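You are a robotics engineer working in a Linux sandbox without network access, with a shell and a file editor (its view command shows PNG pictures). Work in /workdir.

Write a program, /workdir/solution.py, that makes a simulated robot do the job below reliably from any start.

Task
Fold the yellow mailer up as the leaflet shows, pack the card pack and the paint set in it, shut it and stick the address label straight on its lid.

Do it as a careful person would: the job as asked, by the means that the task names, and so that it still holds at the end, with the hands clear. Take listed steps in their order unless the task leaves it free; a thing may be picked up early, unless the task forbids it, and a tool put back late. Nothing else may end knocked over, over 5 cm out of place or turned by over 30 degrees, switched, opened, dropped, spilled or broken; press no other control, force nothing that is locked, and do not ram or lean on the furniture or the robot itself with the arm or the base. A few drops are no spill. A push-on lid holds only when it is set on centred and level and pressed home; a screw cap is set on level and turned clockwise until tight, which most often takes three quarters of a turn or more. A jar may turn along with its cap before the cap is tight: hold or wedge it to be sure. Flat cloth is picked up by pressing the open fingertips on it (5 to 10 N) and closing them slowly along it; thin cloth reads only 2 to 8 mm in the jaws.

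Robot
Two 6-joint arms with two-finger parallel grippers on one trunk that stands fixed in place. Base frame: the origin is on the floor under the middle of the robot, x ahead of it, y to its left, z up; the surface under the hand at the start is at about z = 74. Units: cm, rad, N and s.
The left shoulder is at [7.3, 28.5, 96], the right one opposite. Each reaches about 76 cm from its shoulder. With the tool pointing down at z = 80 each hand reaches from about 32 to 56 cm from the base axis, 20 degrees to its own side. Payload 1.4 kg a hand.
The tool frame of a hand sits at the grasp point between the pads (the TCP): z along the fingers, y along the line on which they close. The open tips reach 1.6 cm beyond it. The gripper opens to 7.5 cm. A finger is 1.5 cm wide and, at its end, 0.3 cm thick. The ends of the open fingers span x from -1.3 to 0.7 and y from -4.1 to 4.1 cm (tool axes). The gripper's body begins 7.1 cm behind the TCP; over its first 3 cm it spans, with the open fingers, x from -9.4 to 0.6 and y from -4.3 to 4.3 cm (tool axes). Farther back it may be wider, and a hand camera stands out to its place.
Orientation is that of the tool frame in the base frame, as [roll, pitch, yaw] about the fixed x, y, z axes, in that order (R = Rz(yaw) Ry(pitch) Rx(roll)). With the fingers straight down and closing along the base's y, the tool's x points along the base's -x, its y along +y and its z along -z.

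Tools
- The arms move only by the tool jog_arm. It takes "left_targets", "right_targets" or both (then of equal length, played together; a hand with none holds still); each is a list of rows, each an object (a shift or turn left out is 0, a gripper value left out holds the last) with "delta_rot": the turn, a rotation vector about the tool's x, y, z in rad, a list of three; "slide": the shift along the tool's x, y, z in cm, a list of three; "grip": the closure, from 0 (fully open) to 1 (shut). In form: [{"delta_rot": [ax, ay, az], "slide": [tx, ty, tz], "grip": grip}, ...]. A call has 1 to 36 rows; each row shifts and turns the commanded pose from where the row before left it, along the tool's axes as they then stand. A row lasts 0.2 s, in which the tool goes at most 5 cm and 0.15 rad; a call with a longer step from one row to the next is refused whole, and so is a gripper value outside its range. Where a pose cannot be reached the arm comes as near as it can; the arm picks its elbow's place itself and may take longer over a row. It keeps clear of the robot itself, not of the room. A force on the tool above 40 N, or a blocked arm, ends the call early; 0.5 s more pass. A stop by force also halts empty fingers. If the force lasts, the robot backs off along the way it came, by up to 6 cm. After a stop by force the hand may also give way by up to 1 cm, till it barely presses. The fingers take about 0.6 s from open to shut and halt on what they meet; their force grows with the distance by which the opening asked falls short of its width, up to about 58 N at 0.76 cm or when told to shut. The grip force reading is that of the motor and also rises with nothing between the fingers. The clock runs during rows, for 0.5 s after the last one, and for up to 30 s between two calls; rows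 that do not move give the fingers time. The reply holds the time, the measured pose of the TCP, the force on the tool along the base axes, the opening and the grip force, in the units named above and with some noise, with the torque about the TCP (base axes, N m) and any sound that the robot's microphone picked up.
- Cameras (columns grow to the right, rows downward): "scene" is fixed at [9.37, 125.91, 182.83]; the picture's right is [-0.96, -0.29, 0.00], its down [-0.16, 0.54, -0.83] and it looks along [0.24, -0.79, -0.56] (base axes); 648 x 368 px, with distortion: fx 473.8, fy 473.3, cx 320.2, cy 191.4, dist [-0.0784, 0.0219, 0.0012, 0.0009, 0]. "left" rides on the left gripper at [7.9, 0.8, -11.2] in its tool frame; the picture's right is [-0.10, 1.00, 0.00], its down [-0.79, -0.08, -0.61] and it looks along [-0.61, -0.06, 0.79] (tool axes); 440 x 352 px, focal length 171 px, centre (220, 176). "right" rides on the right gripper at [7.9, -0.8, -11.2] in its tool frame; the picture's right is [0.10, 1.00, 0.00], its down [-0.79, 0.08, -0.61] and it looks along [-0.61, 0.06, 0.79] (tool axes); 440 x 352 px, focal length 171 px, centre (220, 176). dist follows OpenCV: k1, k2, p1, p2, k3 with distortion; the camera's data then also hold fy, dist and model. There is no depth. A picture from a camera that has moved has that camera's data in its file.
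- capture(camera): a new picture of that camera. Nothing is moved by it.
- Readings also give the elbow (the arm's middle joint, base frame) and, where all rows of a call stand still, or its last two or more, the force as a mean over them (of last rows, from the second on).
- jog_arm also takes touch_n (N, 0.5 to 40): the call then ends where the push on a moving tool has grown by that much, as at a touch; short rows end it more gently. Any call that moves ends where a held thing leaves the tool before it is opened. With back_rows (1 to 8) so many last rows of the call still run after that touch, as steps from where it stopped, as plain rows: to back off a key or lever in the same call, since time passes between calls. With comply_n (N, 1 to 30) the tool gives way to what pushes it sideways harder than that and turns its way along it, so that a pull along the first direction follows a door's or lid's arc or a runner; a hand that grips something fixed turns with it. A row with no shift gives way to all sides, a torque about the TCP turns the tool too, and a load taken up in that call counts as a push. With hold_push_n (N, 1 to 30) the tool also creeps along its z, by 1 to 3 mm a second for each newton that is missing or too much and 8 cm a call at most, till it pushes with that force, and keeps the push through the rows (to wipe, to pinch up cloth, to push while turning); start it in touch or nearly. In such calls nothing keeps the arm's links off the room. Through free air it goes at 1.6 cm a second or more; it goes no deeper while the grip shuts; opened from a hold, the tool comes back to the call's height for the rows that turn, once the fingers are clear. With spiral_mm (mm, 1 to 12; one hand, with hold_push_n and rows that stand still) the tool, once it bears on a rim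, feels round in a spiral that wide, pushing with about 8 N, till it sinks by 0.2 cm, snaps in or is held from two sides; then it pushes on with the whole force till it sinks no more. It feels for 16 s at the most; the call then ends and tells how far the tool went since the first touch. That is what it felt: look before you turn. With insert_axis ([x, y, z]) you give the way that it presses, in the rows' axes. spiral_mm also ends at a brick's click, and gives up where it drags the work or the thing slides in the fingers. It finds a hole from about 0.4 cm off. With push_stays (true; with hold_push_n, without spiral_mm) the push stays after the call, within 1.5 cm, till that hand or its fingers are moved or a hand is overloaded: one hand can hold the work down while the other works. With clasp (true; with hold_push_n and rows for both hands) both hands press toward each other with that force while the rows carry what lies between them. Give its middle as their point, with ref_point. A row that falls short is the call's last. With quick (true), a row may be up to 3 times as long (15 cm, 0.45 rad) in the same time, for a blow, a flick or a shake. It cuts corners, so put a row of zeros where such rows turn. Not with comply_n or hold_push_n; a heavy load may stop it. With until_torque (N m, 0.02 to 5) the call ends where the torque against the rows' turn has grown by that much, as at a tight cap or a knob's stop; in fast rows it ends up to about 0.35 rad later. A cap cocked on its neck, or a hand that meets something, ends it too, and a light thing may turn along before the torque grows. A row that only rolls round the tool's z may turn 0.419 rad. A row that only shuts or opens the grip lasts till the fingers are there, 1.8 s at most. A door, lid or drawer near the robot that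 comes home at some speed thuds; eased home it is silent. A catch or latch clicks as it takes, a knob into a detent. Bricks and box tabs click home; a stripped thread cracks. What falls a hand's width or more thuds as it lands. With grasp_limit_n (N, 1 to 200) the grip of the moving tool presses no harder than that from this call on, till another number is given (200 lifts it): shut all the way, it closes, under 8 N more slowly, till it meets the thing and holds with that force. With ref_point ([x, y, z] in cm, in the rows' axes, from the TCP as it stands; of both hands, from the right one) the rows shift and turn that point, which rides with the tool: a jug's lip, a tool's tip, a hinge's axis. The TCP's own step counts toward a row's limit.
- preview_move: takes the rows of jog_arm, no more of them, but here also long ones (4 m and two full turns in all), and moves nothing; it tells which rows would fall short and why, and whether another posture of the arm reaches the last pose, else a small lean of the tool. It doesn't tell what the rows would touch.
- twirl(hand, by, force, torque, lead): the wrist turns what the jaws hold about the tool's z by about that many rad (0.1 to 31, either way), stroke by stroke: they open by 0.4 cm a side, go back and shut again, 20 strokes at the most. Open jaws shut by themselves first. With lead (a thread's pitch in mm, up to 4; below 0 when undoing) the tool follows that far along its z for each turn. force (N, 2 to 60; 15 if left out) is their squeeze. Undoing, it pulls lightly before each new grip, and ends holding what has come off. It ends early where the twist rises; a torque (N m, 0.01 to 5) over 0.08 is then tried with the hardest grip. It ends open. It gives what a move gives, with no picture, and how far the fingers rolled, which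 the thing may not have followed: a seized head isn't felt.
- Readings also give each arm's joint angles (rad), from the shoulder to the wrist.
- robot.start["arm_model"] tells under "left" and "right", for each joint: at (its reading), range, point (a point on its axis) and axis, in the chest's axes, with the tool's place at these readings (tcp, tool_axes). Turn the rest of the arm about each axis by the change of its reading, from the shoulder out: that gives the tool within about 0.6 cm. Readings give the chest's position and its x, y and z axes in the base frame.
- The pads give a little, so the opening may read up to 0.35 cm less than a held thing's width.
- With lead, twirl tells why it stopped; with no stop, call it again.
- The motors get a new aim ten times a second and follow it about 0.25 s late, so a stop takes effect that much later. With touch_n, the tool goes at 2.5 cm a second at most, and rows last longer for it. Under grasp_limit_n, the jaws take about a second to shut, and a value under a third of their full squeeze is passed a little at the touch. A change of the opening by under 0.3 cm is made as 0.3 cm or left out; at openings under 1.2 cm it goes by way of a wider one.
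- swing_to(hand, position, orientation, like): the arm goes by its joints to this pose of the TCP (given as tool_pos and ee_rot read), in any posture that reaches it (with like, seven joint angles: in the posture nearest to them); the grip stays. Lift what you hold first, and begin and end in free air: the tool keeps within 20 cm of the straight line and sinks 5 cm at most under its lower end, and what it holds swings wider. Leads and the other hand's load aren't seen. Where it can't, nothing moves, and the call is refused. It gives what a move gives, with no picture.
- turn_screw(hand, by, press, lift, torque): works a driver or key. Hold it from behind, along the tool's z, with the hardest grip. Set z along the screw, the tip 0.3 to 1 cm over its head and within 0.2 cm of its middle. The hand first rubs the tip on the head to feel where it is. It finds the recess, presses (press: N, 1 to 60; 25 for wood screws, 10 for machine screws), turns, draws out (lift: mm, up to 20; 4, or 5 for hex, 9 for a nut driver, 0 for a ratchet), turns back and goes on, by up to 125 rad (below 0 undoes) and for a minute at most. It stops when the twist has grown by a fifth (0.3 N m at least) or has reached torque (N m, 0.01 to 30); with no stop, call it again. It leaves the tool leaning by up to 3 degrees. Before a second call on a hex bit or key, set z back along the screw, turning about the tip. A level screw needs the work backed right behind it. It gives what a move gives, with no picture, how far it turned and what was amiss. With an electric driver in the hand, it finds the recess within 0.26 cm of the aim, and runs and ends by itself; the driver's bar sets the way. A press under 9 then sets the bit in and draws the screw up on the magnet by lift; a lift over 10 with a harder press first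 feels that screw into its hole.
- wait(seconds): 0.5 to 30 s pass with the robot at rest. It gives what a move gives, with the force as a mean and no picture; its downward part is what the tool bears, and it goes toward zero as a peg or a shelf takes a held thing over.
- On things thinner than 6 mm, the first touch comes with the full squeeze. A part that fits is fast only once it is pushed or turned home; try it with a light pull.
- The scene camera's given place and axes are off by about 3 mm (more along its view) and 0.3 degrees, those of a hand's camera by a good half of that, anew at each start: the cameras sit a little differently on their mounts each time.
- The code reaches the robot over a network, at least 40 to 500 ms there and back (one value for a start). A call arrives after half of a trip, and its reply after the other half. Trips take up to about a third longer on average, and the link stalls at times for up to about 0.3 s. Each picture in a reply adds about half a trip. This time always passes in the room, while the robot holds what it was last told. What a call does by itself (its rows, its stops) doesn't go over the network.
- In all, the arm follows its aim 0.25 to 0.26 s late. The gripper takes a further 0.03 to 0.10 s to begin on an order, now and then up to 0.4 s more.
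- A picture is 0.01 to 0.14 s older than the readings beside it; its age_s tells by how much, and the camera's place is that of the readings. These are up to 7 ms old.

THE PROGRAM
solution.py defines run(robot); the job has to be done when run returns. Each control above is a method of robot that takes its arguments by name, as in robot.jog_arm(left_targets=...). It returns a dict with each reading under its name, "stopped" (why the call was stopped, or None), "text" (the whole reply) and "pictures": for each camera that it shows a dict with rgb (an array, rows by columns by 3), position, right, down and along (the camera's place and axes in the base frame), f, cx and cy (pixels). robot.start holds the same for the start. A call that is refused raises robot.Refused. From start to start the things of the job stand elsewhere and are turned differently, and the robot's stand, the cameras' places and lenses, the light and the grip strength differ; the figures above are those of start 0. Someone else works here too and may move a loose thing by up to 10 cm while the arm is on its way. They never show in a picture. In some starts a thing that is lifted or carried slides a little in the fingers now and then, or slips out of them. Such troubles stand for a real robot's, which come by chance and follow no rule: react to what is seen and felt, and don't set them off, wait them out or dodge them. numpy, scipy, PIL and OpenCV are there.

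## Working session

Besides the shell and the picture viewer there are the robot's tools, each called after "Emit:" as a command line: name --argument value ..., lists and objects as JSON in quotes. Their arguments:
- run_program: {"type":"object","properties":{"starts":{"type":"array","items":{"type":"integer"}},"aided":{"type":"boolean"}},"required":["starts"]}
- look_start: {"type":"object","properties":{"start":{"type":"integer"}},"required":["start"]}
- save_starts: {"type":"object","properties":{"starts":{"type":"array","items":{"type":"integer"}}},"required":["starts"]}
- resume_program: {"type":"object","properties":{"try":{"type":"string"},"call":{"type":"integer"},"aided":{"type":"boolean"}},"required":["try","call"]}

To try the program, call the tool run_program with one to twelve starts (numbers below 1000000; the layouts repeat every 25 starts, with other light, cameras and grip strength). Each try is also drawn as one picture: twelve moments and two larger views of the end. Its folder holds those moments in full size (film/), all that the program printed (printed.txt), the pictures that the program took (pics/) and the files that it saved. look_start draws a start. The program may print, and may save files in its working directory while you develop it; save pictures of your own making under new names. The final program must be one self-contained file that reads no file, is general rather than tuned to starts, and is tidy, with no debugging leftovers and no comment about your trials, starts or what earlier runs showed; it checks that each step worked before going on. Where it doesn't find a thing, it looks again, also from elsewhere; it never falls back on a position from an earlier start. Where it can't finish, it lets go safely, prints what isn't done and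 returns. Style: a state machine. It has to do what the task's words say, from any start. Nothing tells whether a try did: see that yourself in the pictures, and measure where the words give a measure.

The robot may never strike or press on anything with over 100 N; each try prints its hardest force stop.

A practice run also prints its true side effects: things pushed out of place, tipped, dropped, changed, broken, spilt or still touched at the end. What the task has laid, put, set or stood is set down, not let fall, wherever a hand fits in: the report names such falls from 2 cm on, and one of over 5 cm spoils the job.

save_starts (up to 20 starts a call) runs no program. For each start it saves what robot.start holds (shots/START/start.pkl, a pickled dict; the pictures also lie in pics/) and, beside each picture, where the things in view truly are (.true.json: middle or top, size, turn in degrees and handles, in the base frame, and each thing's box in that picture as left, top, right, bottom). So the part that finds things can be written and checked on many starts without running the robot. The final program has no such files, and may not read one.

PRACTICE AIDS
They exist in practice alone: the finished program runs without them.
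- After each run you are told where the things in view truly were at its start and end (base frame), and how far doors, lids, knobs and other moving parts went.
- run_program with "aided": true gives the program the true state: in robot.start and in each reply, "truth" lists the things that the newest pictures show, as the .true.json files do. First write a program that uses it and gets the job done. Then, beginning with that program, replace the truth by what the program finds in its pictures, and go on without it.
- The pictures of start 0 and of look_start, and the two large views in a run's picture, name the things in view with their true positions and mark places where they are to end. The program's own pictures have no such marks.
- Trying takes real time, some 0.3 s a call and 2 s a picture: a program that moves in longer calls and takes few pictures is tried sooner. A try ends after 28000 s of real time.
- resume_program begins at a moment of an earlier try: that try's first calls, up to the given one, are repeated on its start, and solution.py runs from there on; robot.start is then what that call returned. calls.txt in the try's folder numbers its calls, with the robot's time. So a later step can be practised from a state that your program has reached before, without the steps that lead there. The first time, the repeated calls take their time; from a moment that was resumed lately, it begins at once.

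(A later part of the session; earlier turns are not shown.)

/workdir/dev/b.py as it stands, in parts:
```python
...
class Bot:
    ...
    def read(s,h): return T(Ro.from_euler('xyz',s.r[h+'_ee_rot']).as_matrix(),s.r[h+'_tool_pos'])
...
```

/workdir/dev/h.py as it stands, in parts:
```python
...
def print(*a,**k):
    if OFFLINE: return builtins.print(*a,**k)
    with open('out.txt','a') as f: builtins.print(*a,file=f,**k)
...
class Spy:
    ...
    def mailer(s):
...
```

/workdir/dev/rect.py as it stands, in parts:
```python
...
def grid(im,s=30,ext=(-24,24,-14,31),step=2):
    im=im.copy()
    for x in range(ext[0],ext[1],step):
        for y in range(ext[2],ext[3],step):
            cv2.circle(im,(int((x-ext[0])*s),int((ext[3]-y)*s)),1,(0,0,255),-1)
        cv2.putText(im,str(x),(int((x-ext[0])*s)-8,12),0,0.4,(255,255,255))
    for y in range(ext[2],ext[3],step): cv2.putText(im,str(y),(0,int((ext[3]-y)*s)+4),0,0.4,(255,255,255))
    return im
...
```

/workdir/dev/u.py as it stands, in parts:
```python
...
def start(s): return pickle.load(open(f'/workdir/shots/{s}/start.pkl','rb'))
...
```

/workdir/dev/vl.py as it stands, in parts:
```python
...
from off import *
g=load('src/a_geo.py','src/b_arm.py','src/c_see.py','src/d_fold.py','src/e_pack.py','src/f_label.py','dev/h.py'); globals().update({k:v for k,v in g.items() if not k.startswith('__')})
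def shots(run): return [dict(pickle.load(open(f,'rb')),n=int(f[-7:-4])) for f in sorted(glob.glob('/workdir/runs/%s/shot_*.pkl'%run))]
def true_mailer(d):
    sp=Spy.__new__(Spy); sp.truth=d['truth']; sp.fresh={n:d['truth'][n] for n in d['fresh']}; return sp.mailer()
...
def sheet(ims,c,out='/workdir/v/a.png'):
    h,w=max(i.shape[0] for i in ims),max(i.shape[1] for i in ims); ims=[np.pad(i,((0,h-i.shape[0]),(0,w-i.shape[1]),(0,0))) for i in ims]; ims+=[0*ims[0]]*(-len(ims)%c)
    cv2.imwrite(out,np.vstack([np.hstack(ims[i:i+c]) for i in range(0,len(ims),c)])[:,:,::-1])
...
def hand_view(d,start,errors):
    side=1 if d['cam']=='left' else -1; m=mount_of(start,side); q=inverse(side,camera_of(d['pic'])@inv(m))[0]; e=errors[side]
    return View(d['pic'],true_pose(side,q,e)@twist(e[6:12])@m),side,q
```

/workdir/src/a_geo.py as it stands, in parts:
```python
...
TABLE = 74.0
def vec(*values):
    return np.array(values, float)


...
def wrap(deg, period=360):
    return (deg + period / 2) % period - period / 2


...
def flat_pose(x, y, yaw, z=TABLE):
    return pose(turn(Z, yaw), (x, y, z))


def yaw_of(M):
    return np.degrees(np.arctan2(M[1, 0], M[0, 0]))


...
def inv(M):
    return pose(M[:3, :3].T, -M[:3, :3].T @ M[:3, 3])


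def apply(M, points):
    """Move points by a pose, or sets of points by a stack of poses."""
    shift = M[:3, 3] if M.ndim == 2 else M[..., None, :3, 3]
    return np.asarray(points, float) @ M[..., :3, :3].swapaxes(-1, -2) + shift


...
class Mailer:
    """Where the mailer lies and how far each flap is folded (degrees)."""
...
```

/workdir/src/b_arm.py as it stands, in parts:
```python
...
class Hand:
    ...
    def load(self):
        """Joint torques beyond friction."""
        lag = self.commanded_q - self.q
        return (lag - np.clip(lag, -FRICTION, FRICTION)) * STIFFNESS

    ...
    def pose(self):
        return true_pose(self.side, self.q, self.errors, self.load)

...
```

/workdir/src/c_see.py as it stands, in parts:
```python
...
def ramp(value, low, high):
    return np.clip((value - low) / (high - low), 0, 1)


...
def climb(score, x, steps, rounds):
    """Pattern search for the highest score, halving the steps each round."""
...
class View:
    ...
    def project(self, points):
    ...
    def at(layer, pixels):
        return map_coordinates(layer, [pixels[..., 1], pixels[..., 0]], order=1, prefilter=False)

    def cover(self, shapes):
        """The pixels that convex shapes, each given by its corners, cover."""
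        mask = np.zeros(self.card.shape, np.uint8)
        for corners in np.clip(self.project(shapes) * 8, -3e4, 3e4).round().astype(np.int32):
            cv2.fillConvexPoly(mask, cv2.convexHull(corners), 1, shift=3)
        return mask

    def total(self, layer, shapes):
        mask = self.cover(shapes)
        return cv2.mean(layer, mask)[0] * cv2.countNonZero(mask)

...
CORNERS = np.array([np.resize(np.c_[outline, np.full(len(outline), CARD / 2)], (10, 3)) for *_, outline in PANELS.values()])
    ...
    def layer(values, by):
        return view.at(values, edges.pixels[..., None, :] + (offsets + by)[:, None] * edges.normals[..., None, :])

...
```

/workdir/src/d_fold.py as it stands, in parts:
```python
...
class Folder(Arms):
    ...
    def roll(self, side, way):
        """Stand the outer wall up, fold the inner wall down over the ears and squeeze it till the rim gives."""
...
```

View /workdir/v/a.png

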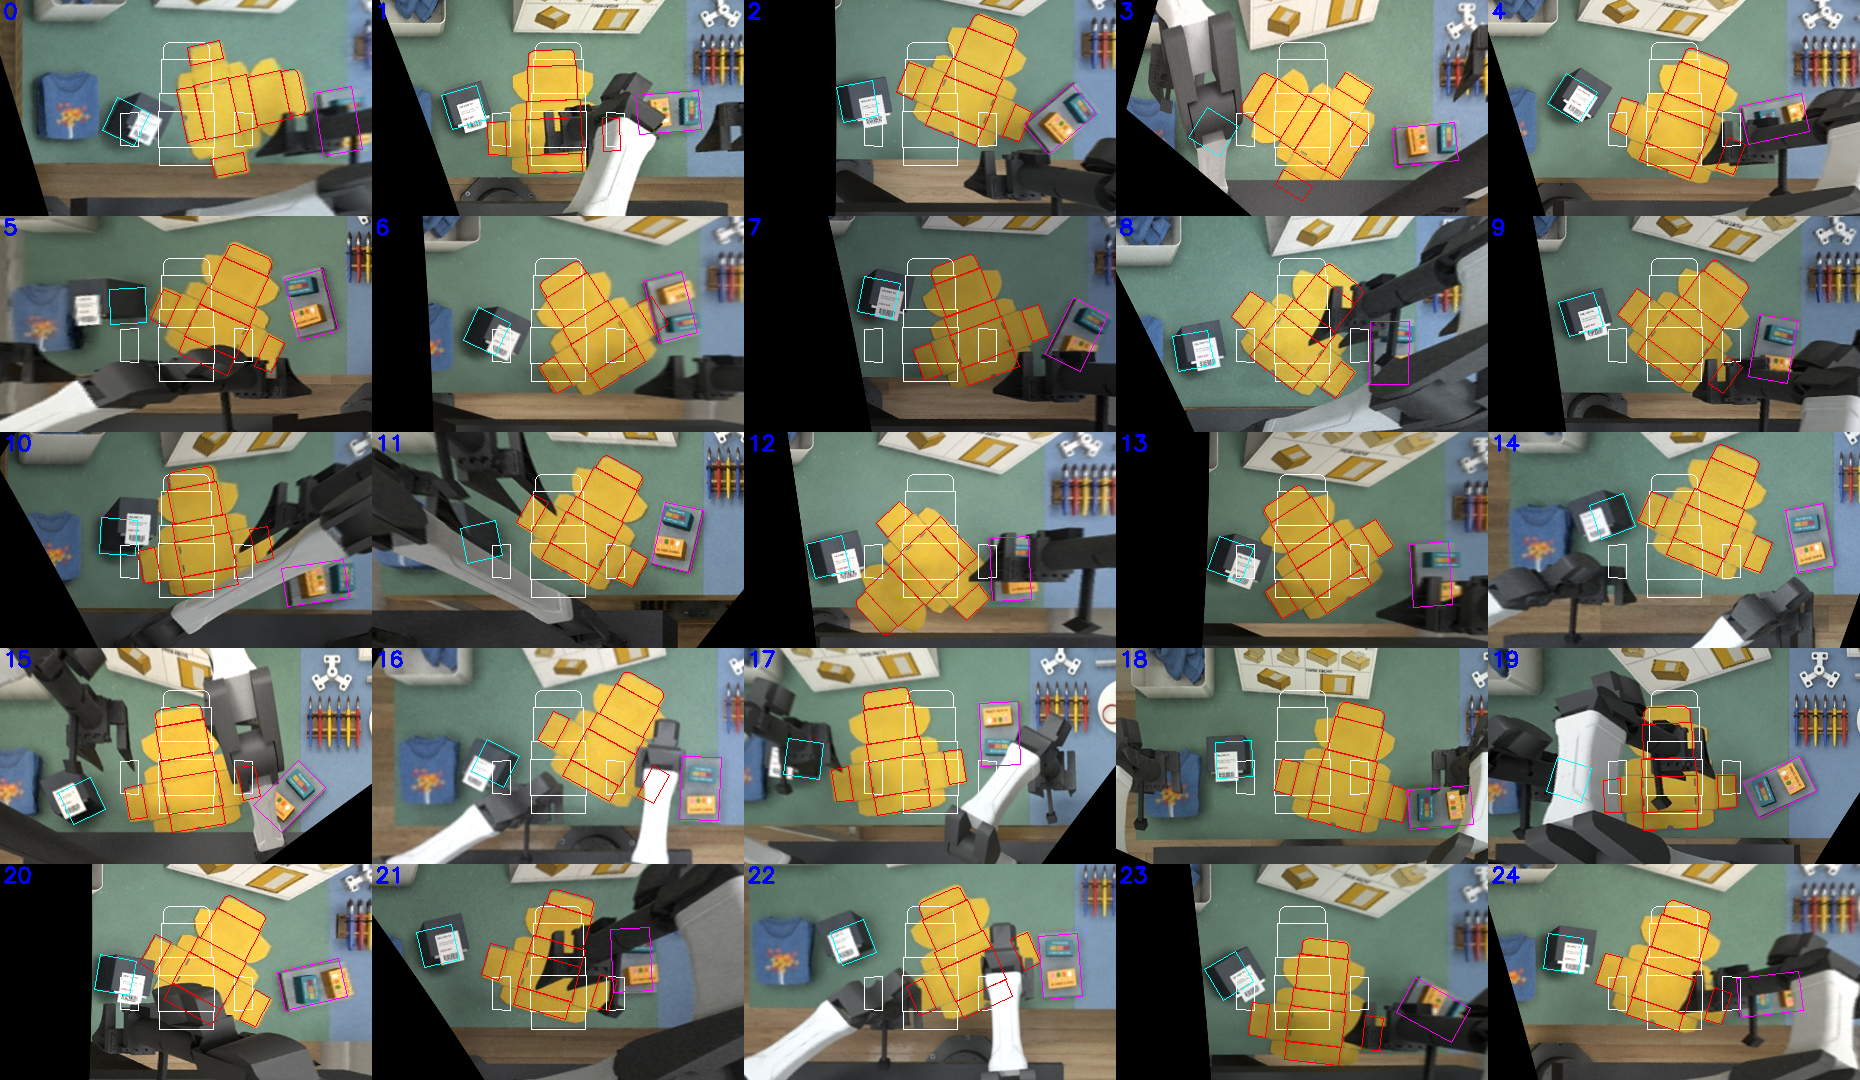

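```bash
cd /workdir; cat > src/c_spot.py <<'E'


# ---------------------------------------------------------------- finding the goods and the label

SIZES = {'card pack': vec(9, 5.6, 1.8), 'paint set': vec(8.8, 5, 1.8), 'label': vec(7, 9, 0)}
GRID = np.stack(np.meshgrid(np.arange(14.0, 90), np.arange(-62.0, 63), 0, indexing='ij'), -1)[:, :, 0]


def solid(size, margin=0.0):
    """Corners of a box that stands on the origin."""
    return np.array(list(product((-0.5, 0.5), (-0.5, 0.5), (0, 1)))) * (size + vec(2, 2, 0) * margin)


def likeness(view, name, mailer):
    """How much each pixel has the colour of a thing: white, teal, or more orange than the mailer."""
    hue, saturation, value = cv2.split(cv2.cvtColor(view.rgb / 255, cv2.COLOR_RGB2HSV))
    if name == 'label':
        return ramp(saturation, 0.25, 0.15) * ramp(value, 0.42, 0.52)
    if name == 'paint set':
        return ramp(saturation, 0.33, 0.43) * ramp(np.abs(hue - 190), 19, 13)
    on_mailer = cv2.dilate(view.cover(apply(mailer.frames, CORNERS)), np.ones((7, 7))) * view.card > 0.5
    yellow = np.quantile(hue[on_mailer], 0.35) if on_mailer.any() else 0
    return view.card * np.where(on_mailer, ramp(yellow - hue, 3, 6), 1).astype(np.float32)


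def from_above(view, layer, z):
    """A layer of a picture, laid out on a level grid of centimetres."""
    return view.at(layer, view.project(GRID + z * Z))


def spot(views, name, mailer, levels, area):
    """Pose of a thing that lies on one of some levels, within an area of the grid, or None."""
    size, layers = SIZES[name], [likeness(view, name, mailer) for view in views]
    inner, outer = solid(size), solid(size, 1.0)

    def filled(M, corners):
        return sum(view.total(layer, [apply(M, corners)]) for view, layer in zip(views, layers))

    def score(x, z):
        M = flat_pose(*x, z)
        shown = sum(view.total(np.maximum(view.clear, name == 'label'), [apply(M, inner)]) for view in views)
        return (1.6 * filled(M, inner) - 0.6 * filled(M, outer) - 0.2 * shown) / np.sqrt(shown + 1)

    top = sum(from_above(view, layer, levels[0] + size[2]) for view, layer in zip(views, layers))
    peaks = (cv2.GaussianBlur(top, (0, 0), 2) - cv2.GaussianBlur(top, (0, 0), 5)) * area
    peaks *= peaks == cv2.dilate(peaks, np.ones((7, 7)))
    found = []
    for xy in GRID.reshape(-1, 3)[np.argsort(-peaks, None)[:min(4, np.sum(peaks > 0.1))], :2]:
        rough = partial(score, z=levels[0])
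        x = climb(rough, max(((*xy, yaw) for yaw in range(0, 180, 20)), key=rough), (1, 1, 10), 2)[0]
        (x, _), z = max(((climb(partial(score, z=z), x, (0.4, 0.4, 4), 4), z) for z in levels), key=lambda fit: fit[0][1])
        M = flat_pose(*x, z)
        whole = [sum(cv2.contourArea(cv2.convexHull(view.project(apply(M, corners)).astype(np.float32)))
                     for view in views if view.total(view.clear, [apply(M, inner)])) for corners in (inner, outer)]
        within = filled(M, inner)
        found.append((within / (whole[0] + 30) - (filled(M, outer) - within) / (whole[1] - whole[0] + 30), M))
    return max(found, key=lambda pair: pair[0], default=(0, None))


def free_table(views):
    """Where the table begins in front of the robot, and how far back its middle is bare."""
    bare = np.max([from_above(view, np.maximum(ramp(view.rgb[..., 1] / (view.rgb[..., 0] + 8), 1.05, 1.2), view.card), TABLE)
                   for view in views], 0)
    share, xs = bare[:, np.abs(GRID[0, :, 1]) < 15].mean(1), GRID[:, 0, 0]
    return xs[np.argmax(share > 0.85)], xs[np.argmax((share < 0.85) & (xs > 58) | (xs == xs[-1]))] - 1
E
cd dev; sed -i "s#'src/c_see.py',#'src/c_see.py','src/c_spot.py',#" vl.py; cat > t6.py <<'E'
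from vl import *
CALS=pickle.load(open('cal68.pkl','rb')); AREA=(GRID[...,0]<64)
for st in (1,25,28,37,40,42,48):
    r='068_start%d'%st; S=pickle.load(open('/workdir/runs/%s/start.pkl'%r,'rb')); D=shots(r); P,E=CALS[st]; G=P@inv(true_mailer(D[0]).place); m=Mailer(P); T=D[-1]['truth']
    V={i:hand_view(d,S,E)[0] for i,d in enumerate(D) if d['cam']!='scene'}
    print(st,'table',free_table(list(V.values())),free_table([V[i] for i in (1,2,3,4,15,16,17,18)]))
    for n,tn,lv,sets in (('label','address label',[81.5],[(1,),(13,),(14,),(15,),(1,15),(1,2,3,4,15,16,17,18)]),('card pack','card pack',[75.1,74],[(15,),(27,),(28,),(1,),(1,15),(1,2,3,4,15,16,17,18)]),('paint set','paint set',[75.1,74],[(15,),(27,),(28,),(1,),(1,15),(1,2,3,4,15,16,17,18)])):
        t=T[tn]; W=G@flat_pose(*t['centre'][:2],t['yaw'],lv[0]); out='  %-5s'%n[:5]
        for s in sets:
            t0=time.time(); f,M=spot([V[i] for i in s],n,m,lv,AREA)
            if M is None: out+=' | none               '; continue
            d=inv(W)@M; out+=' |%5.2f %4.1f %4.1f%2.0f %3.0f'%(f,*d[:3,3],wrap(yaw_of(d),180))
        print(out,'%.1fs'%(time.time()-t0))
E
python3 t6.py
```

```text
1 table (np.float64(25.0), np.float64(65.0)) (np.float64(25.0), np.float64(58.0))
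  label | 0.93 -0.0 -0.0 0   0 | 0.91  0.1 -0.1 0   0 | 0.93  0.1 -0.0 0   0 | 0.55  3.3 -23.9 0  69 | 0.90  0.0  0.1 0   1 | 0.23 22.1 15.5 0  54 1.1s
  card  | 0.54 -1.0 -0.3-1   2 | 0.64 -0.1 -0.0-1  -1 | 0.69 -0.1  0.1-1   0 | 0.32  0.8 -2.7 0 -89 | 0.35  0.5 -1.8-1  89 | 0.39  0.3 -0.1 0  -1 1.3s
  paint | 0.60 -0.9  0.2-1  -0 | 0.22  2.3 -2.0-1  85 | 0.28  1.6 -1.7-1  89 | 0.14  1.9 -0.5 0 -80 | 0.35  1.0 -1.6-1 -90 | 0.49  0.2 -0.0 0  -1 1.0s
25 table (np.float64(28.0), np.float64(78.0)) (np.float64(29.0), np.float64(66.0))
  label | 0.88  0.4 -0.1 0  -1 | 0.84  0.4 -0.1 0  -0 | 0.70  0.4 -0.0 0  -1 | 0.74  0.1 -0.2 0   4 | 0.86  0.3 -0.1 0  -1 | 0.18 60.3  7.1 0 -45 1.0s
  card  | 0.09 -0.1 -0.0 0   0 | 0.62  0.6  0.0-1   0 | 0.44 18.0 26.4-1  87 | 0.32 -86.9 28.2-1 -18 | 0.30 -86.8 27.9-1 -23 | 0.25 -86.9 28.2-1 -18 0.9s
  paint | 0.42  0.6  1.1-1  -1 | 0.61  0.7  0.6-1  -0 | 0.66  0.8  0.4-1   0 | none                | 0.42  0.6  1.1-1  -1 | 0.39  0.2  0.2 0   2 0.6s
28 table (np.float64(19.0), np.float64(67.0)) (np.float64(19.0), np.float64(66.0))
  label | 0.89 -0.0  0.2 0  -1 | 0.71 -0.1  0.1 0   1 | 0.66 -23.7 19.2 0 -52 | 0.83 -0.4 -0.3 0   1 | 0.89 -0.0  0.2 0  -1 | 0.87 -0.2  0.2 0   0 0.8s
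  card  | 0.65  0.3 -0.3 0  -0 | 0.63  0.1  0.1-1  -1 | 0.42 -19.0 18.1 0 -12 | 0.41 -1.0  3.4-1 -41 | 0.52  0.5 -0.9 0  14 | 0.49  0.3 -0.3 0  -0 1.3s
  paint | 0.19 -1.8  1.9 0  90 | 0.62 -0.1  0.4-1  -0 | 0.18 -1.8  2.5-1  90 | 0.20 -0.2  2.9 0   9 | 0.22 -0.5  0.3-1  -0 | 0.19 -1.8  1.9 0  90 1.0s
37 table (np.float64(22.0), np.float64(70.0)) (np.float64(23.0), np.float64(70.0))
  label | 0.77 -0.1 -0.0 0   1 | 0.59 34.2  4.5 0  28 | 0.62 36.7  4.1 0  30 | 0.77 -1.0 -1.0 0  86 | 0.77 -0.1 -0.0 0   1 | 0.64 -0.1 -0.0 0   2 1.0s
  card  | 0.72 -0.5  0.4-1  -0 | 0.44 22.3 28.3-1  84 | 0.42 22.9 27.8-1  87 | 0.63  3.1 -0.1-1  -1 | 0.70 -0.5  0.4-1  -0 | 0.59  0.1 -0.1 0   0 1.1s
  paint | 0.59 -0.6  1.0-1   0 | 0.61 -0.5  0.5-1   0 | 0.61 -0.3  0.3-1  -0 | none                | 0.59 -0.6  1.0-1   0 | 0.17 -0.2 -0.0 0   1 0.9s
40 table (np.float64(19.0), np.float64(62.0)) (np.float64(19.0), np.float64(61.0))
  label | 0.74  0.1  0.0 0   0 | 0.60  1.5 38.7 0 -14 | 0.63  3.8 37.9 0  65 | 0.86  0.2 -0.1 0  -0 | 0.75  0.1  0.0 0   0 | 0.73  0.1  0.0 0   0 1.0s
  card  | 0.77 -0.5 -0.0-1   0 | 0.50 -6.2 30.8-1 -56 | 0.46 -6.2 30.4-1 -53 | 0.57  0.8  0.8-1  16 | 0.74 -0.5  0.0-1   0 | 0.70 -0.2 -0.2 0   1 1.9s
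  paint | 0.50  0.2 -0.3 0   0 | 0.45 -0.1 -0.0-1   0 | 0.15 -1.7 -1.9-1 -88 | 0.18 -3.5 -1.1 0 -53 | 0.13 -2.8 -2.5-1  -3 | 0.43 -0.0 -0.2 0   1 0.4s
42 table (np.float64(25.0), np.float64(71.0)) (np.float64(25.0), np.float64(71.0))
  label | 0.91 -0.0 -0.0 0   0 | 0.88 -0.1 -0.1 0  -0 | 0.95  0.0 -0.0 0   1 | 0.70 23.7 -17.7 0 -82 | 0.91 -0.0 -0.0 0   0 | 0.83  0.0 -0.0 0  -0 1.0s
  card  | 0.43 -17.7 -1.2-1  82 | 0.43 -27.1  0.0-1  80 | 0.49 -0.0 -1.1-1   1 | none                | 0.43 -17.7 -1.2-1  82 | 0.40 -0.1 -0.1 0   9 1.4s
  paint | 0.59  0.7 -1.1-1  -1 | 0.63  0.5 -0.7-1  -2 | 0.31 -2.1 -1.1-1  77 | none                | 0.59  0.7 -1.1-1  -1 | 0.58  0.0 -0.1 0  -0 1.1s
48 table (np.float64(18.0), np.float64(58.0)) (np.float64(19.0), np.float64(58.0))
  label | 0.62 -8.1 29.9 0 -31 | 0.58 -8.8 30.8 0  -9 | 0.72 -1.7 27.1 0  59 | 0.52 38.1  2.0 0  -9 | 0.62 -8.1 29.9 0 -27 | 0.67  0.1  0.0 0   1 1.0s
  card  | 0.32  2.1 -0.4-1   1 | 0.61 -0.4 -0.2-1   1 | 0.49 -25.9  7.1-1  22 | 0.23  3.2 -3.2 0 -30 | 0.27  3.4 -0.4-1  -0 | 0.32  1.5 -1.8 0  67 1.4s
  paint | 0.10 43.3 -75.4-1  36 | 0.27 -1.1  0.3-1   1 | none                | 0.20  2.4 -0.2 0 -56 | 0.24  0.8 -0.6 0  -9 | 0.25  2.5  0.7-1 -42 1.0s
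```

```bash
cd /workdir/dev; cat > t7.py <<'E'
from vl import *
CALS=pickle.load(open('cal68.pkl','rb')); ims=[]
for st,i in ((1,27),(28,15),(40,28),(42,15),(48,15),(48,27),(48,1),(37,13)):
    r='068_start%d'%st; S=pickle.load(open('/workdir/runs/%s/start.pkl'%r,'rb')); D=shots(r); P,E=CALS[st]; m=Mailer(P); v=hand_view(D[i],S,E)[0]
    ims+=[v.picture['rgb'][::-1,::-1],(np.dstack([likeness(v,n,m) for n in SIZES])*255).astype(np.uint8)[::-1,::-1]]
sheet(ims,4)
E
python3 t7.py
```

```text
(no output)
```

View /workdir/v/a.png

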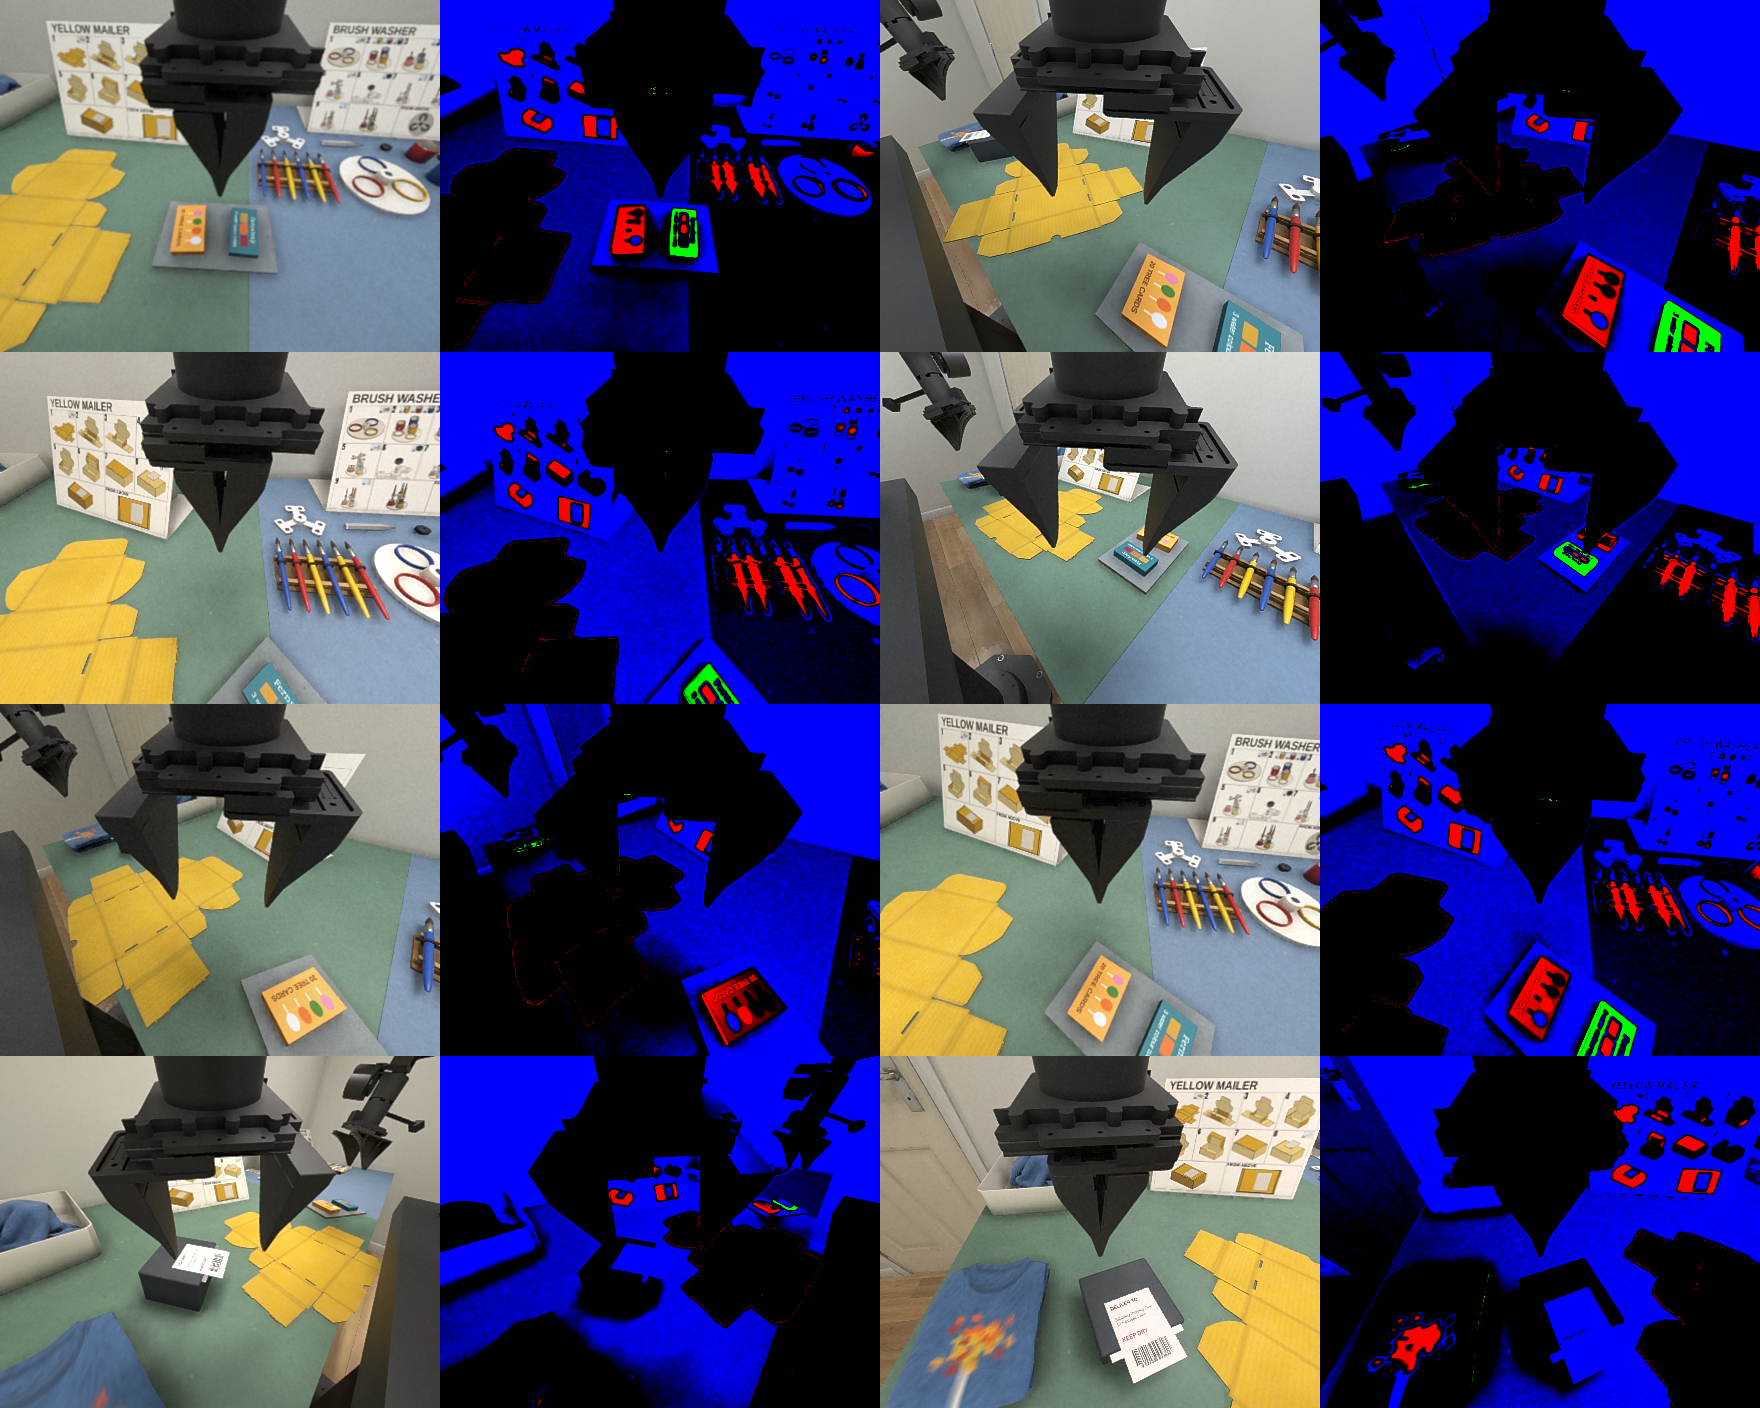

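```bash
cd /workdir; python3 - <<'E'
s=open('src/c_spot.py').read()
a=s.index("def solid("); b=s.index("def free_table(")
s=s[:a]+'''def solid(size):
    """Corners of a box that stands on the origin."""
    return np.array(list(product((-0.5, 0.5), (-0.5, 0.5), (0, 1)))) * size


def likeness(view, name, mailer):
    """How much each pixel has the colour of a thing: white, teal, or more orange than the mailer."""
    hue, saturation, value = cv2.split(cv2.cvtColor(view.rgb / 255, cv2.COLOR_RGB2HSV))
    if name == 'label':
        return ramp(saturation, 0.24, 0.14) * ramp(value * (1 - saturation) / float(np.quantile(value, 0.98)), 0.52, 0.64)
    if name == 'paint set':
        return ramp(saturation, 0.3, 0.42) * ramp(np.abs(hue - 190), 19, 13) * ramp(value, 0.08, 0.14)
    on_mailer = cv2.dilate(view.cover(apply(mailer.frames, CORNERS)), np.ones((7, 7))) > 0
    yellow = np.quantile(np.r_[hue[on_mailer & (view.card > 0.5)], 44], 0.35)
    top = np.where(on_mailer, yellow - 3, 50).astype(np.float32)
    return ramp(saturation, 0.42, 0.52) * ramp(hue, 12, 20) * ramp(top - hue, 0, 3) * ramp(value, 0.1, 0.2)


def without_holes(layer):
    outlines = cv2.findContours((layer > 0.5).astype(np.uint8), cv2.RETR_EXTERNAL, cv2.CHAIN_APPROX_SIMPLE)[0]
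    filled = cv2.drawContours(np.zeros(layer.shape, np.uint8), outlines, -1, 1, cv2.FILLED)
    return np.maximum(layer, cv2.erode(cv2.morphologyEx(filled, cv2.MORPH_CLOSE, np.ones((5, 5))), np.ones((3, 3))))


def from_above(view, layer, z):
    """A layer of a picture, laid out on a level grid of centimetres."""
    return view.at(layer, view.project(GRID + z * Z))


def outline_step(view, layer, corners, offsets):
    """How much higher a layer is just inside a convex shape's outline than outside, and the outline's length."""
    hull = cv2.convexHull(view.project(corners).astype(np.float32))[:, 0]
    along = np.roll(hull, -1, 0) - hull
    lengths = np.linalg.norm(along, axis=1) + 1e-6
    points = hull + np.multiply.outer(np.arange(0.5, 12) / 12, along)
    across = np.multiply.outer(offsets, along[:, ::-1] * (1, -1) / lengths[:, None])[:, None]
    pixels = np.stack([points - across, points + across])
    inside, beyond = view.at(layer, pixels)
    shown = np.all((pixels > 0) & (pixels < np.subtract(layer.shape[::-1], 1)), (0, -1))
    return np.mean((inside - beyond) * shown, (0, 1)) @ lengths, lengths.sum()


def spot(views, name, mailer, levels, area):
    """A thing that lies on one of some levels, within an area of the grid.

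    Gives the share of its outline that the best picture bears out, and its pose."""
    size, layers = SIZES[name], [without_holes(likeness(view, name, mailer)) for view in views]

    def overlap(x):
        shapes = [apply(flat_pose(*x, levels[0]), solid(size))]
        return sum(view.total(layer, shapes) for view, layer in zip(views, layers))

    def steps(x, z, offsets):
        corners = apply(flat_pose(*x, z), solid(size))
        return np.array([outline_step(view, layer, corners, offsets) for view, layer in zip(views, layers)]).T

    top = sum(from_above(view, layer, levels[0] + size[2]) for view, layer in zip(views, layers))
    peaks = (cv2.GaussianBlur(top, (0, 0), 2) - cv2.GaussianBlur(top, (0, 0), 5)) * area
    peaks *= peaks == cv2.dilate(peaks, np.ones((7, 7)))
    found = [(0, None)]
    for xy in GRID.reshape(-1, 3)[np.argsort(-peaks, None)[:min(3, np.sum(peaks > 0.1))], :2]:
        starts = [climb(overlap, (*xy, yaw), (1, 1, 10), 2)[0] for yaw in (0, 60, 120)]
        for z in levels:
            def sharpness(x, z=z):
                return steps(x, z, (0.7, 1.5, 3, 5))[0].sum()

            x = climb(sharpness, max(starts, key=sharpness), (0.5, 0.5, 4), 4)[0]
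            step, length = steps(x, z, (1, 2.5))
            found.append((np.max(step / (length + 20)), flat_pose(*x, z)))
    return max(found, key=lambda pair: pair[0])


'''+s[b:]
open('src/c_spot.py','w').write(s)
E
cd dev; python3 t6.py
```

```text
1 table (np.float64(25.0), np.float64(65.0)) (np.float64(25.0), np.float64(58.0))
  label | 0.70 -0.0 -0.0 0   0 | 0.74  0.1 -0.1 0  -0 | 0.80  0.1 -0.1 0   0 | 0.29 45.8  7.4 0  74 | 0.70 -0.0 -0.0 0   0 | 0.72  0.2 -0.0 0  -1 0.6s
  card  | 0.85 -0.9 -0.1-1  -1 | 0.85 -0.5 -0.2-1  -1 | 0.87  0.1 -0.1 0  -0 | 0.44 -0.4  3.5-1   1 | 0.85 -0.9 -0.1-1  -1 | 0.80  0.1 -0.0 0   0 0.7s
  paint | 0.87 -0.9  0.1-1  -0 | 0.80 -0.5  0.0-1   0 | 0.85 -0.2  0.3-1  -0 | 0.18 -0.4  4.0-1  25 | 0.87 -0.9  0.1-1  -0 | 0.78 -0.8  0.1-1   0 0.5s
25 table (np.float64(28.0), np.float64(78.0)) (np.float64(29.0), np.float64(66.0))
  label | 0.70  0.2 -0.1 0   1 | 0.75  0.4 -0.2 0  -0 | 0.36  0.5  1.2 0  -0 | 0.57 -0.5 -1.1 0 -85 | 0.71  0.2 -0.2 0   1 | 0.73  0.3  0.0 0  -1 0.4s
  card  | 0.04 -1.6  1.1-1 -23 | 0.87  0.8  0.1-1  -1 | 0.45  0.1  0.1 0  -0 | 0.41  2.8  1.9-1 -88 | 0.28 -2.8  0.1 0   1 | 0.40 -0.9  0.1 0   1 0.7s
  paint | 0.43 -2.5  0.3 0   0 | 0.85  0.8  0.7-1  -0 | 0.86  0.8  0.5-1  -1 | none                | 0.43 -2.5  0.3 0   0 | 0.42 -1.1  0.3 0  -1 0.5s
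28 table (np.float64(19.0), np.float64(67.0)) (np.float64(19.0), np.float64(66.0))
  label | 0.77 -0.0  0.2 0  -1 | 0.72 -0.0  0.1 0  -1 | 0.29 -1.0 33.2 0 -46 | 0.64 -0.3 -0.8 0  11 | 0.77 -0.0  0.2 0  -1 | 0.76 -0.1  0.2 0  -0 0.4s
  card  | 0.85 -0.0 -0.2 0  -0 | 0.64 -0.1  0.0-1  -0 | 0.41 -19.0 22.8 0  80 | 0.57  0.1  3.7-1   4 | 0.85 -0.0 -0.2 0  -0 | 0.85 -0.0 -0.2 0  -0 0.6s
  paint | 0.25 -0.8  0.4-1   4 | 0.73 -0.2  0.5-1  -1 | 0.15 -4.2 -0.0 0   5 | 0.20  0.5  3.2-1  63 | 0.21 -1.8 -1.1 0  90 | 0.13 -0.9 -0.8-1 -19 0.2s
37 table (np.float64(22.0), np.float64(70.0)) (np.float64(23.0), np.float64(70.0))
  label | 0.78 -0.1 -0.2 0   0 | 0.80 -0.0 -0.2 0   0 | 0.31 46.3 17.6 0  64 | 0.43 61.7 -14.7 0 -12 | 0.78 -0.1 -0.2 0   0 | 0.79 -0.1 -0.2 0   1 0.6s
  card  | 0.88 -0.4  0.5-1  -0 | 0.58 -0.4  0.2-1   0 | 0.46 26.8 27.2 0  -8 | 0.65  2.4  0.2-1   1 | 0.88 -0.4  0.5-1  -0 | 0.85 -0.3  0.4-1   0 0.7s
  paint | 0.85 -0.6  0.9-1  -1 | 0.87 -0.5  0.5-1  -0 | 0.87 -0.1  0.1 0   0 | none                | 0.85 -0.6  0.9-1  -1 | 0.85 -0.6  0.8-1  -0 0.4s
40 table (np.float64(19.0), np.float64(62.0)) (np.float64(19.0), np.float64(61.0))
  label | 0.64  0.1  0.1 0  -0 | 0.48 -4.6 42.3 0  62 | 0.31 46.0 16.6 0  47 | 0.58 -0.1 -0.2 0   5 | 0.64  0.1  0.1 0  -0 | 0.64  0.1  0.1 0  -0 0.4s
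  card  | 0.68 -0.1 -0.1 0   0 | 0.38 -2.4 34.8-1  43 | 0.33 -3.3 33.0 0  41 | 0.56 -0.2  0.4 0   2 | 0.68 -0.1 -0.1 0   0 | 0.78 -0.1 -0.0 0  -0 0.6s
  paint | 0.72 -0.6  0.3-1   0 | 0.83 -0.2  0.1-1  -0 | 0.19 -4.0 -0.1 0  -2 | 0.46  1.7  2.9-1  -5 | 0.72 -0.5  0.3-1   0 | 0.64 -0.3  0.3-1  -0 0.2s
42 table (np.float64(25.0), np.float64(71.0)) (np.float64(25.0), np.float64(71.0))
  label | 0.77 -0.1 -0.0 0   0 | 0.75 -0.1 -0.1 0  -0 | 0.68 -0.0  0.1 0   1 | 0.37 45.9 29.1 0 -75 | 0.77 -0.1 -0.0 0   0 | 0.77 -0.1 -0.0 0   0 0.4s
  card  | 0.49  0.4 -1.7-1  -2 | 0.77  0.4 -1.2-1  -1 | 0.82  0.1 -0.9-1  -1 | 0.12  1.4  1.7 0  77 | 0.48  0.4 -1.6-1  -2 | 0.80 -1.9 -2.2-1  -0 0.8s
  paint | 0.77  0.6 -1.1-1  -1 | 0.85  0.5 -0.7-1  -0 | 0.84  0.2 -0.5-1  -0 | none                | 0.77  0.6 -1.1-1  -1 | 0.81 -0.0 -0.1 0  -1 0.5s
48 table (np.float64(18.0), np.float64(58.0)) (np.float64(19.0), np.float64(58.0))
  label | 0.69  0.2 -0.1 0  -0 | 0.70 -0.0 -0.1 0   1 | 0.72 -0.0 -0.1 0   1 | 0.34 38.4  1.9 0  42 | 0.69  0.2 -0.1 0  -0 | 0.78 -0.0 -0.0 0   2 0.6s
  card  | 0.83 -0.5 -0.3-1   1 | 0.87 -0.1 -0.1 0   0 | 0.43 -25.7  7.2-1  25 | 0.58 -2.0  2.6-1   1 | 0.83 -0.5 -0.3-1   1 | 0.83 -0.5 -0.3-1   1 0.7s
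  paint | none                | 0.33 -1.5  0.3-1   1 | none                | 0.33 -2.7  2.9-1   4 | 0.33 -2.7  2.9-1   4 | 0.52 -0.6  0.6 0  -4 0.4s
```

```bash
cd /workdir; python3 - <<'E'
s=open('src/c_spot.py').read()
a=s.index("def spot(")
s=s[:a]+'''def spot(views, name, mailer, z, area):
    """A thing that lies at a height within an area of the grid: how much of its outline shows, and its pose."""
    size, layers = SIZES[name], [without_holes(likeness(view, name, mailer)) for view in views]

    def overlap(x):
        return sum(view.total(layer, [apply(flat_pose(*x, z), solid(size))]) for view, layer in zip(views, layers))

    def steps(x, offsets):
        corners = apply(flat_pose(*x, z), solid(size))
        return np.array([outline_step(view, layer, corners, offsets) for view, layer in zip(views, layers)]).T

    def sharpness(x):
        return steps(x, (0.7, 1.5, 3, 5))[0].sum()

    top = sum(from_above(view, layer, z + size[2]) for view, layer in zip(views, layers))
    peaks = (cv2.GaussianBlur(top, (0, 0), 2) - cv2.GaussianBlur(top, (0, 0), 5)) * area
    peaks *= peaks == cv2.dilate(peaks, np.ones((7, 7)))
    found = [(0, None)]
    for xy in GRID.reshape(-1, 3)[np.argsort(-peaks, None)[:min(3, np.sum(peaks > 0.1))], :2]:
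        starts = [climb(overlap, (*xy, yaw), (1, 1, 10), 2)[0] for yaw in (0, 60, 120)]
        x = climb(sharpness, max(starts, key=sharpness), (0.5, 0.5, 4), 4)[0]
        step, length = steps(x, (1, 2.5))
        found.append((np.max(step / (length + 20)), flat_pose(*x, z)))
    return max(found, key=lambda pair: pair[0])


def free_table(views):
    """Where the table begins in front of the robot, and how far back its middle is bare."""
    bare = np.max([from_above(view, np.maximum(ramp(view.rgb[..., 1] / (view.rgb[..., 0] + 2), 1.05, 1.12), view.card), TABLE)
                   for view in views], 0)
    global BARE; BARE = bare
    share, xs = (bare[:, np.abs(GRID[0, :, 1]) < 13] > 0.5).mean(1), GRID[:, 0, 0]
    return xs[np.argmax(share > 0.8)], xs[np.argmax((share < 0.8) & (xs > 58) | (xs == xs[-1]))] - 1
'''
open('src/c_spot.py','w').write(s)
E
cd dev; cat > t7.py <<'E'
from vl import *
CALS=pickle.load(open('cal68.pkl','rb')); ims=[]
for st in (1,25,28,37,40,42,48):
    r='068_start%d'%st; S=pickle.load(open('/workdir/runs/%s/start.pkl'%r,'rb')); D=shots(r); P,E=CALS[st]
    V=[hand_view(d,S,E)[0] for i,d in enumerate(D) if d['cam']!='scene' and i not in (13,14,27,28)]
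    print(st,free_table(V)); ims.append(cv2.resize((np.dstack([g['BARE']]*3)*255).astype(np.uint8)[::-1,::-1],None,fx=3,fy=3,interpolation=0))
sheet(ims,4)
E
python3 t7.py
```

```text
1 (np.float64(24.0), np.float64(72.0))
25 (np.float64(28.0), np.float64(80.0))
28 (np.float64(19.0), np.float64(68.0))
37 (np.float64(22.0), np.float64(72.0))
40 (np.float64(19.0), np.float64(66.0))
42 (np.float64(25.0), np.float64(73.0))
48 (np.float64(18.0), np.float64(70.0))
```

View /workdir/v/a.png

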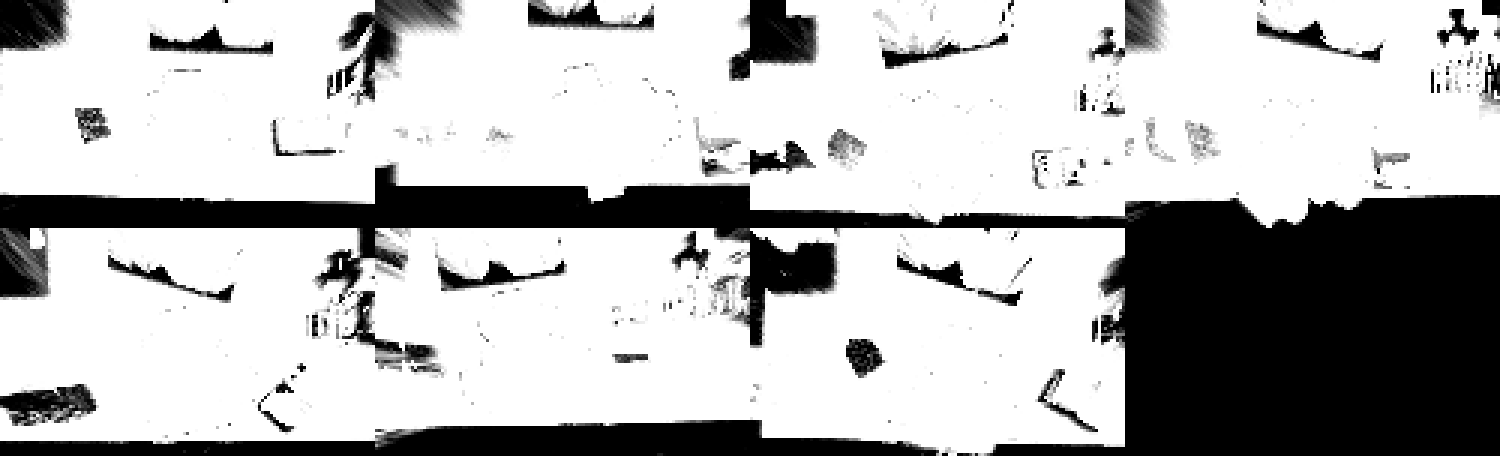

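```bash
cd /workdir/dev; cat t2.py t1.py | cut -c1-260; grep -n "=>\|flip\|^ >" ../runs/036_start1/out.txt | cut -c1-170 | head -40
```

```text
from vl import *
out={}
for st in (1,25,28,37,40,42,48):
    run='068_start%d'%st; D=shots(run); S=pickle.load(open('/workdir/runs/%s/start.pkl'%run,'rb')); E={1:USUAL_ERRORS,-1:USUAL_ERRORS}; T=true_mailer(D[0])
    m=search([View(p,camera_of(p)) for p in S['pictures'].values()],Mailer(np.eye(4)),list(product((30,40,50),(-15,-5,5,15))),range(0,360,20))
    H=[d for d in D if d['cam']!='scene']; t=time.time()
    for rough in (True,False):
        Sg=[]
        for d in H:
            v,side,q=hand_view(d,S,E); Sg.append(sighting(side,q,mount_of(S,side),v,m,rough))
        bad=[i for i,s in enumerate(Sg) if s is None]; Sg=[s for s in Sg if s]; P,E,res=fit_errors(Sg,m.place,E); m=Mailer(P)
    print(st,'%.0fs'%(time.time()-t),'place',(P[:2,3]-T.place[:2,3]).round(1),round(wrap(yaw_of(P)-yaw_of(T.place)),1),'bad',bad,'res',res.round(1))
    tips=[]
    for s in Sg:
        A=P@s.camera@inv(twist(E[s.side][6:12])@s.mount); B=true_pose(s.side,s.q,E[s.side]); tips.append(apply(A,TIP*Z)-apply(B,TIP*Z))
    print('   tip rms',np.sqrt((np.array(tips)**2).mean(0)))
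    for s in (1,-1): print('   ',np.degrees(E[s][:9]).round(1),E[s][9:12],(E[s][18:]*1000).round(1))
    # half/half
    Es=[fit_errors(Sg[k::2],P,E) for k in (0,1)]; dd=[]
    for s in Sg:
        a,b=[apply(inv(p)@true_pose(s.side,s.q,e[s.side]),TIP*Z) for p,e,_ in Es]; dd.append(a-b)
    print('   half-half',np.sqrt((np.array(dd)**2).mean(0))); out[st]=(P,E)
pickle.dump(out,open('cal68.pkl','wb'))
from vl import *
E={1:USUAL_ERRORS,-1:USUAL_ERRORS}
for st in range(25):
    S=pickle.load(open('/workdir/shots/%d/start.pkl'%st,'rb')); t=truth(st)['yellow mailer']; out=str(st)
    for c,p in S['pictures'].items():
        v=View(p,camera_of(p)); m=search([v],Mailer(np.eye(4)),list(product((30,40,50),(-15,-5,5,15))),range(0,360,20)); find_camera(v,m,False); f,q=support([v],[m],slice(None))
        out+=' | %s %4.1f %4.0f s%.2f/%4.0f'%(c[0],np.linalg.norm(m.place[:2,3]-t['centre'][:2]),wrap(yaw_of(m.place)-t['yaw']),f[0]/q[0],q[0])
    print(out)
for st in (1,25,28,37,40,42,48):
    run='068_start%d'%st; D=shots(run); S=pickle.load(open('/workdir/runs/%s/start.pkl'%run,'rb')); T=true_mailer(D[0]); out=str(st)
    for v in [View(D[0]['pic'],camera_of(D[0]['pic'])),hand_view(D[1],S,E)[0],hand_view(D[15],S,E)[0]]:
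        m=search([v],Mailer(np.eye(4)),list(product((30,40,50),(-15,-5,5,15))),range(0,360,20)); find_camera(v,m,False); f,q=support([v],[m],slice(None))
        out+=' | %4.1f %4.0f s%.2f/%4.0f'%(np.linalg.norm(m.place[:2,3]-T.place[:2,3]),wrap(yaw_of(m.place)-yaw_of(T.place)),f[0]/q[0],q[0])
    print(out)
1: > flip a flap left ((4.5, 25, 1), 48) cost 1.3 k2 j4:2.8 Lfe/finger0:3.9
11: flip 14.1
18: flip 29.2
19:== CK 24 flipped t=34 fr=29
20: > pinch a flap right ((-4.5, -12, -1), 2.4, 86.2, (, fr=120)) cost 2.2 k4 Rfe/finger4:2.7 j4:3.4
32: => carried fr=60 [39.1  0.3] -90
34: > flip a flap right ((1, 25, 1), 48) cost 1.4 k2 reach:2.4 fr/cam:3.0
41: flip 20.9
42:== CK 51 flipped t=76 fr=60 Rbe=21
43: > pinch a flap right ((1, 25, 1), 2.4, 38.9, (Rbe=124)) cost 1.8 k1 goods/finger12:3.6 Ri/body:4.6
52: => led fr=59 Rbe=63 [39.   0.3] -90
54: > flip a flap left ((-1, -25, -1), 48) cost 1.2 k2 fr/cam:3.0 reach:3.6
64: flip 21.2
65:== CK 78 flipped t=117 fr=59 Lbe=21 Rbe=63
66: > pinch a flap left ((1, -25, -1), 2.4, 56.2, (Lbe=124)) cost 2.4 k0 feeder/finger7:2.4 Lfe/cam:9.0
77: => led fr=59 Rbe=63 Lbe=62 [39.1  0.2] -92
79: > flip a flap right ((2, 12, 1), 48) cost 0.9 k2 Rfe/finger2:3.1 j4:6.1
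90: flip 21.8
91:== CK 108 flipped t=160 fr=59 Lbe=62 Ri=22 Rbe=63
92: > pinch a flap right ((2, 25, 1), 2.4, 56.8, (Ri=140)) cost 1.8 k0 trunk/cam:1.9 goods/finger1:4.4
101: => led fr=59 Rbe=63 Ri=68 Lbe=62 [39.1  0.4] -91
103: > flip a flap left ((-2, -25, -1), 48) cost 2.8 k1 feeder/finger9:0.6 Lfe/finger2:3.1
114: flip 2.1
122: flip 23.6
123:== CK 146 flipped t=214 fr=59 Li=24 Lbe=62 Ri=68 Rbe=63
124: > pinch a flap left ((-2, -25, -1), 2.4, 80.6, (Li=140)) cost 3.8 k1 feeder/finger9:0.7 Lfe/finger0:4.9
136: => led fr=59 Rbe=63 Ri=67 Lbe=62 Li=69 [39.8 -0.1] -92
138: > hold the mailer down left xy -5.8 2.2 yaw -111 tilt 31 cost 1.9 k1 Lbe/body:1.4 table/body:6.6
139: > sweep a flap round right (yaw -88 tilt 16, (-4, 4.8), 160) cost 0.9 k5 other:3.2 Rfe/finger0:4.3
140: > sweep a flap round right (yaw 150 tilt 0, (-0.4, 4), 148) cost 0.9 k5 fr/finger2:1.9 other:6.8
141: > sweep a flap round right (yaw 150 tilt 0, (0, 4), 152) cost 0.7 k5 reach:2.4 ba/finger0:2.6
142: > hold the mailer down left xy -3.8 2.2 yaw -111 tilt 31 cost 1.9 k0 other:1.3 Lbe/finger7:6.9
146: > sweep a flap round right (yaw -90 tilt 22, (-4, 4.8), 160) cost 1.1 k1 Rfe/finger4:2.3 trunk/link1:6.2
150: => swept fr=76 Rbe=63 Ri=67 Lbe=62 Li=69 [39.8 -0.1] -92
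152: > sweep a flap round right (yaw 150 tilt 0, (-4, 4.8), 160) cost 0.9 k1 trunk/cam:1.9 Rfe/finger5:2.4
156: => swept fr=83 Rfe=-8 Rbe=63 Ri=67 Lfe=-8 Lbe=62 Li=69 [39.8 -0.1] -92
158: > sweep a flap round right (yaw 150 tilt 0, (-0.4, 4), 148) cost 0.8 k5 fr/finger0:2.0 other:4.8
162: => swept fr=68 Rfe=89 Rbe=63 Ri=67 Lfe=-8 Lbe=62 Li=69 [39.9 -0.1] -92
164: > sweep a flap round right (yaw 150 tilt 0, (0, 4), 152) cost 0.8 k5 other:2.0 reach:2.2
168: => swept fr=68 Rfe=89 Rbe=89 Ri=67 Lfe=-8 Lbe=62 Li=69 [39.9 -0.1] -92
```

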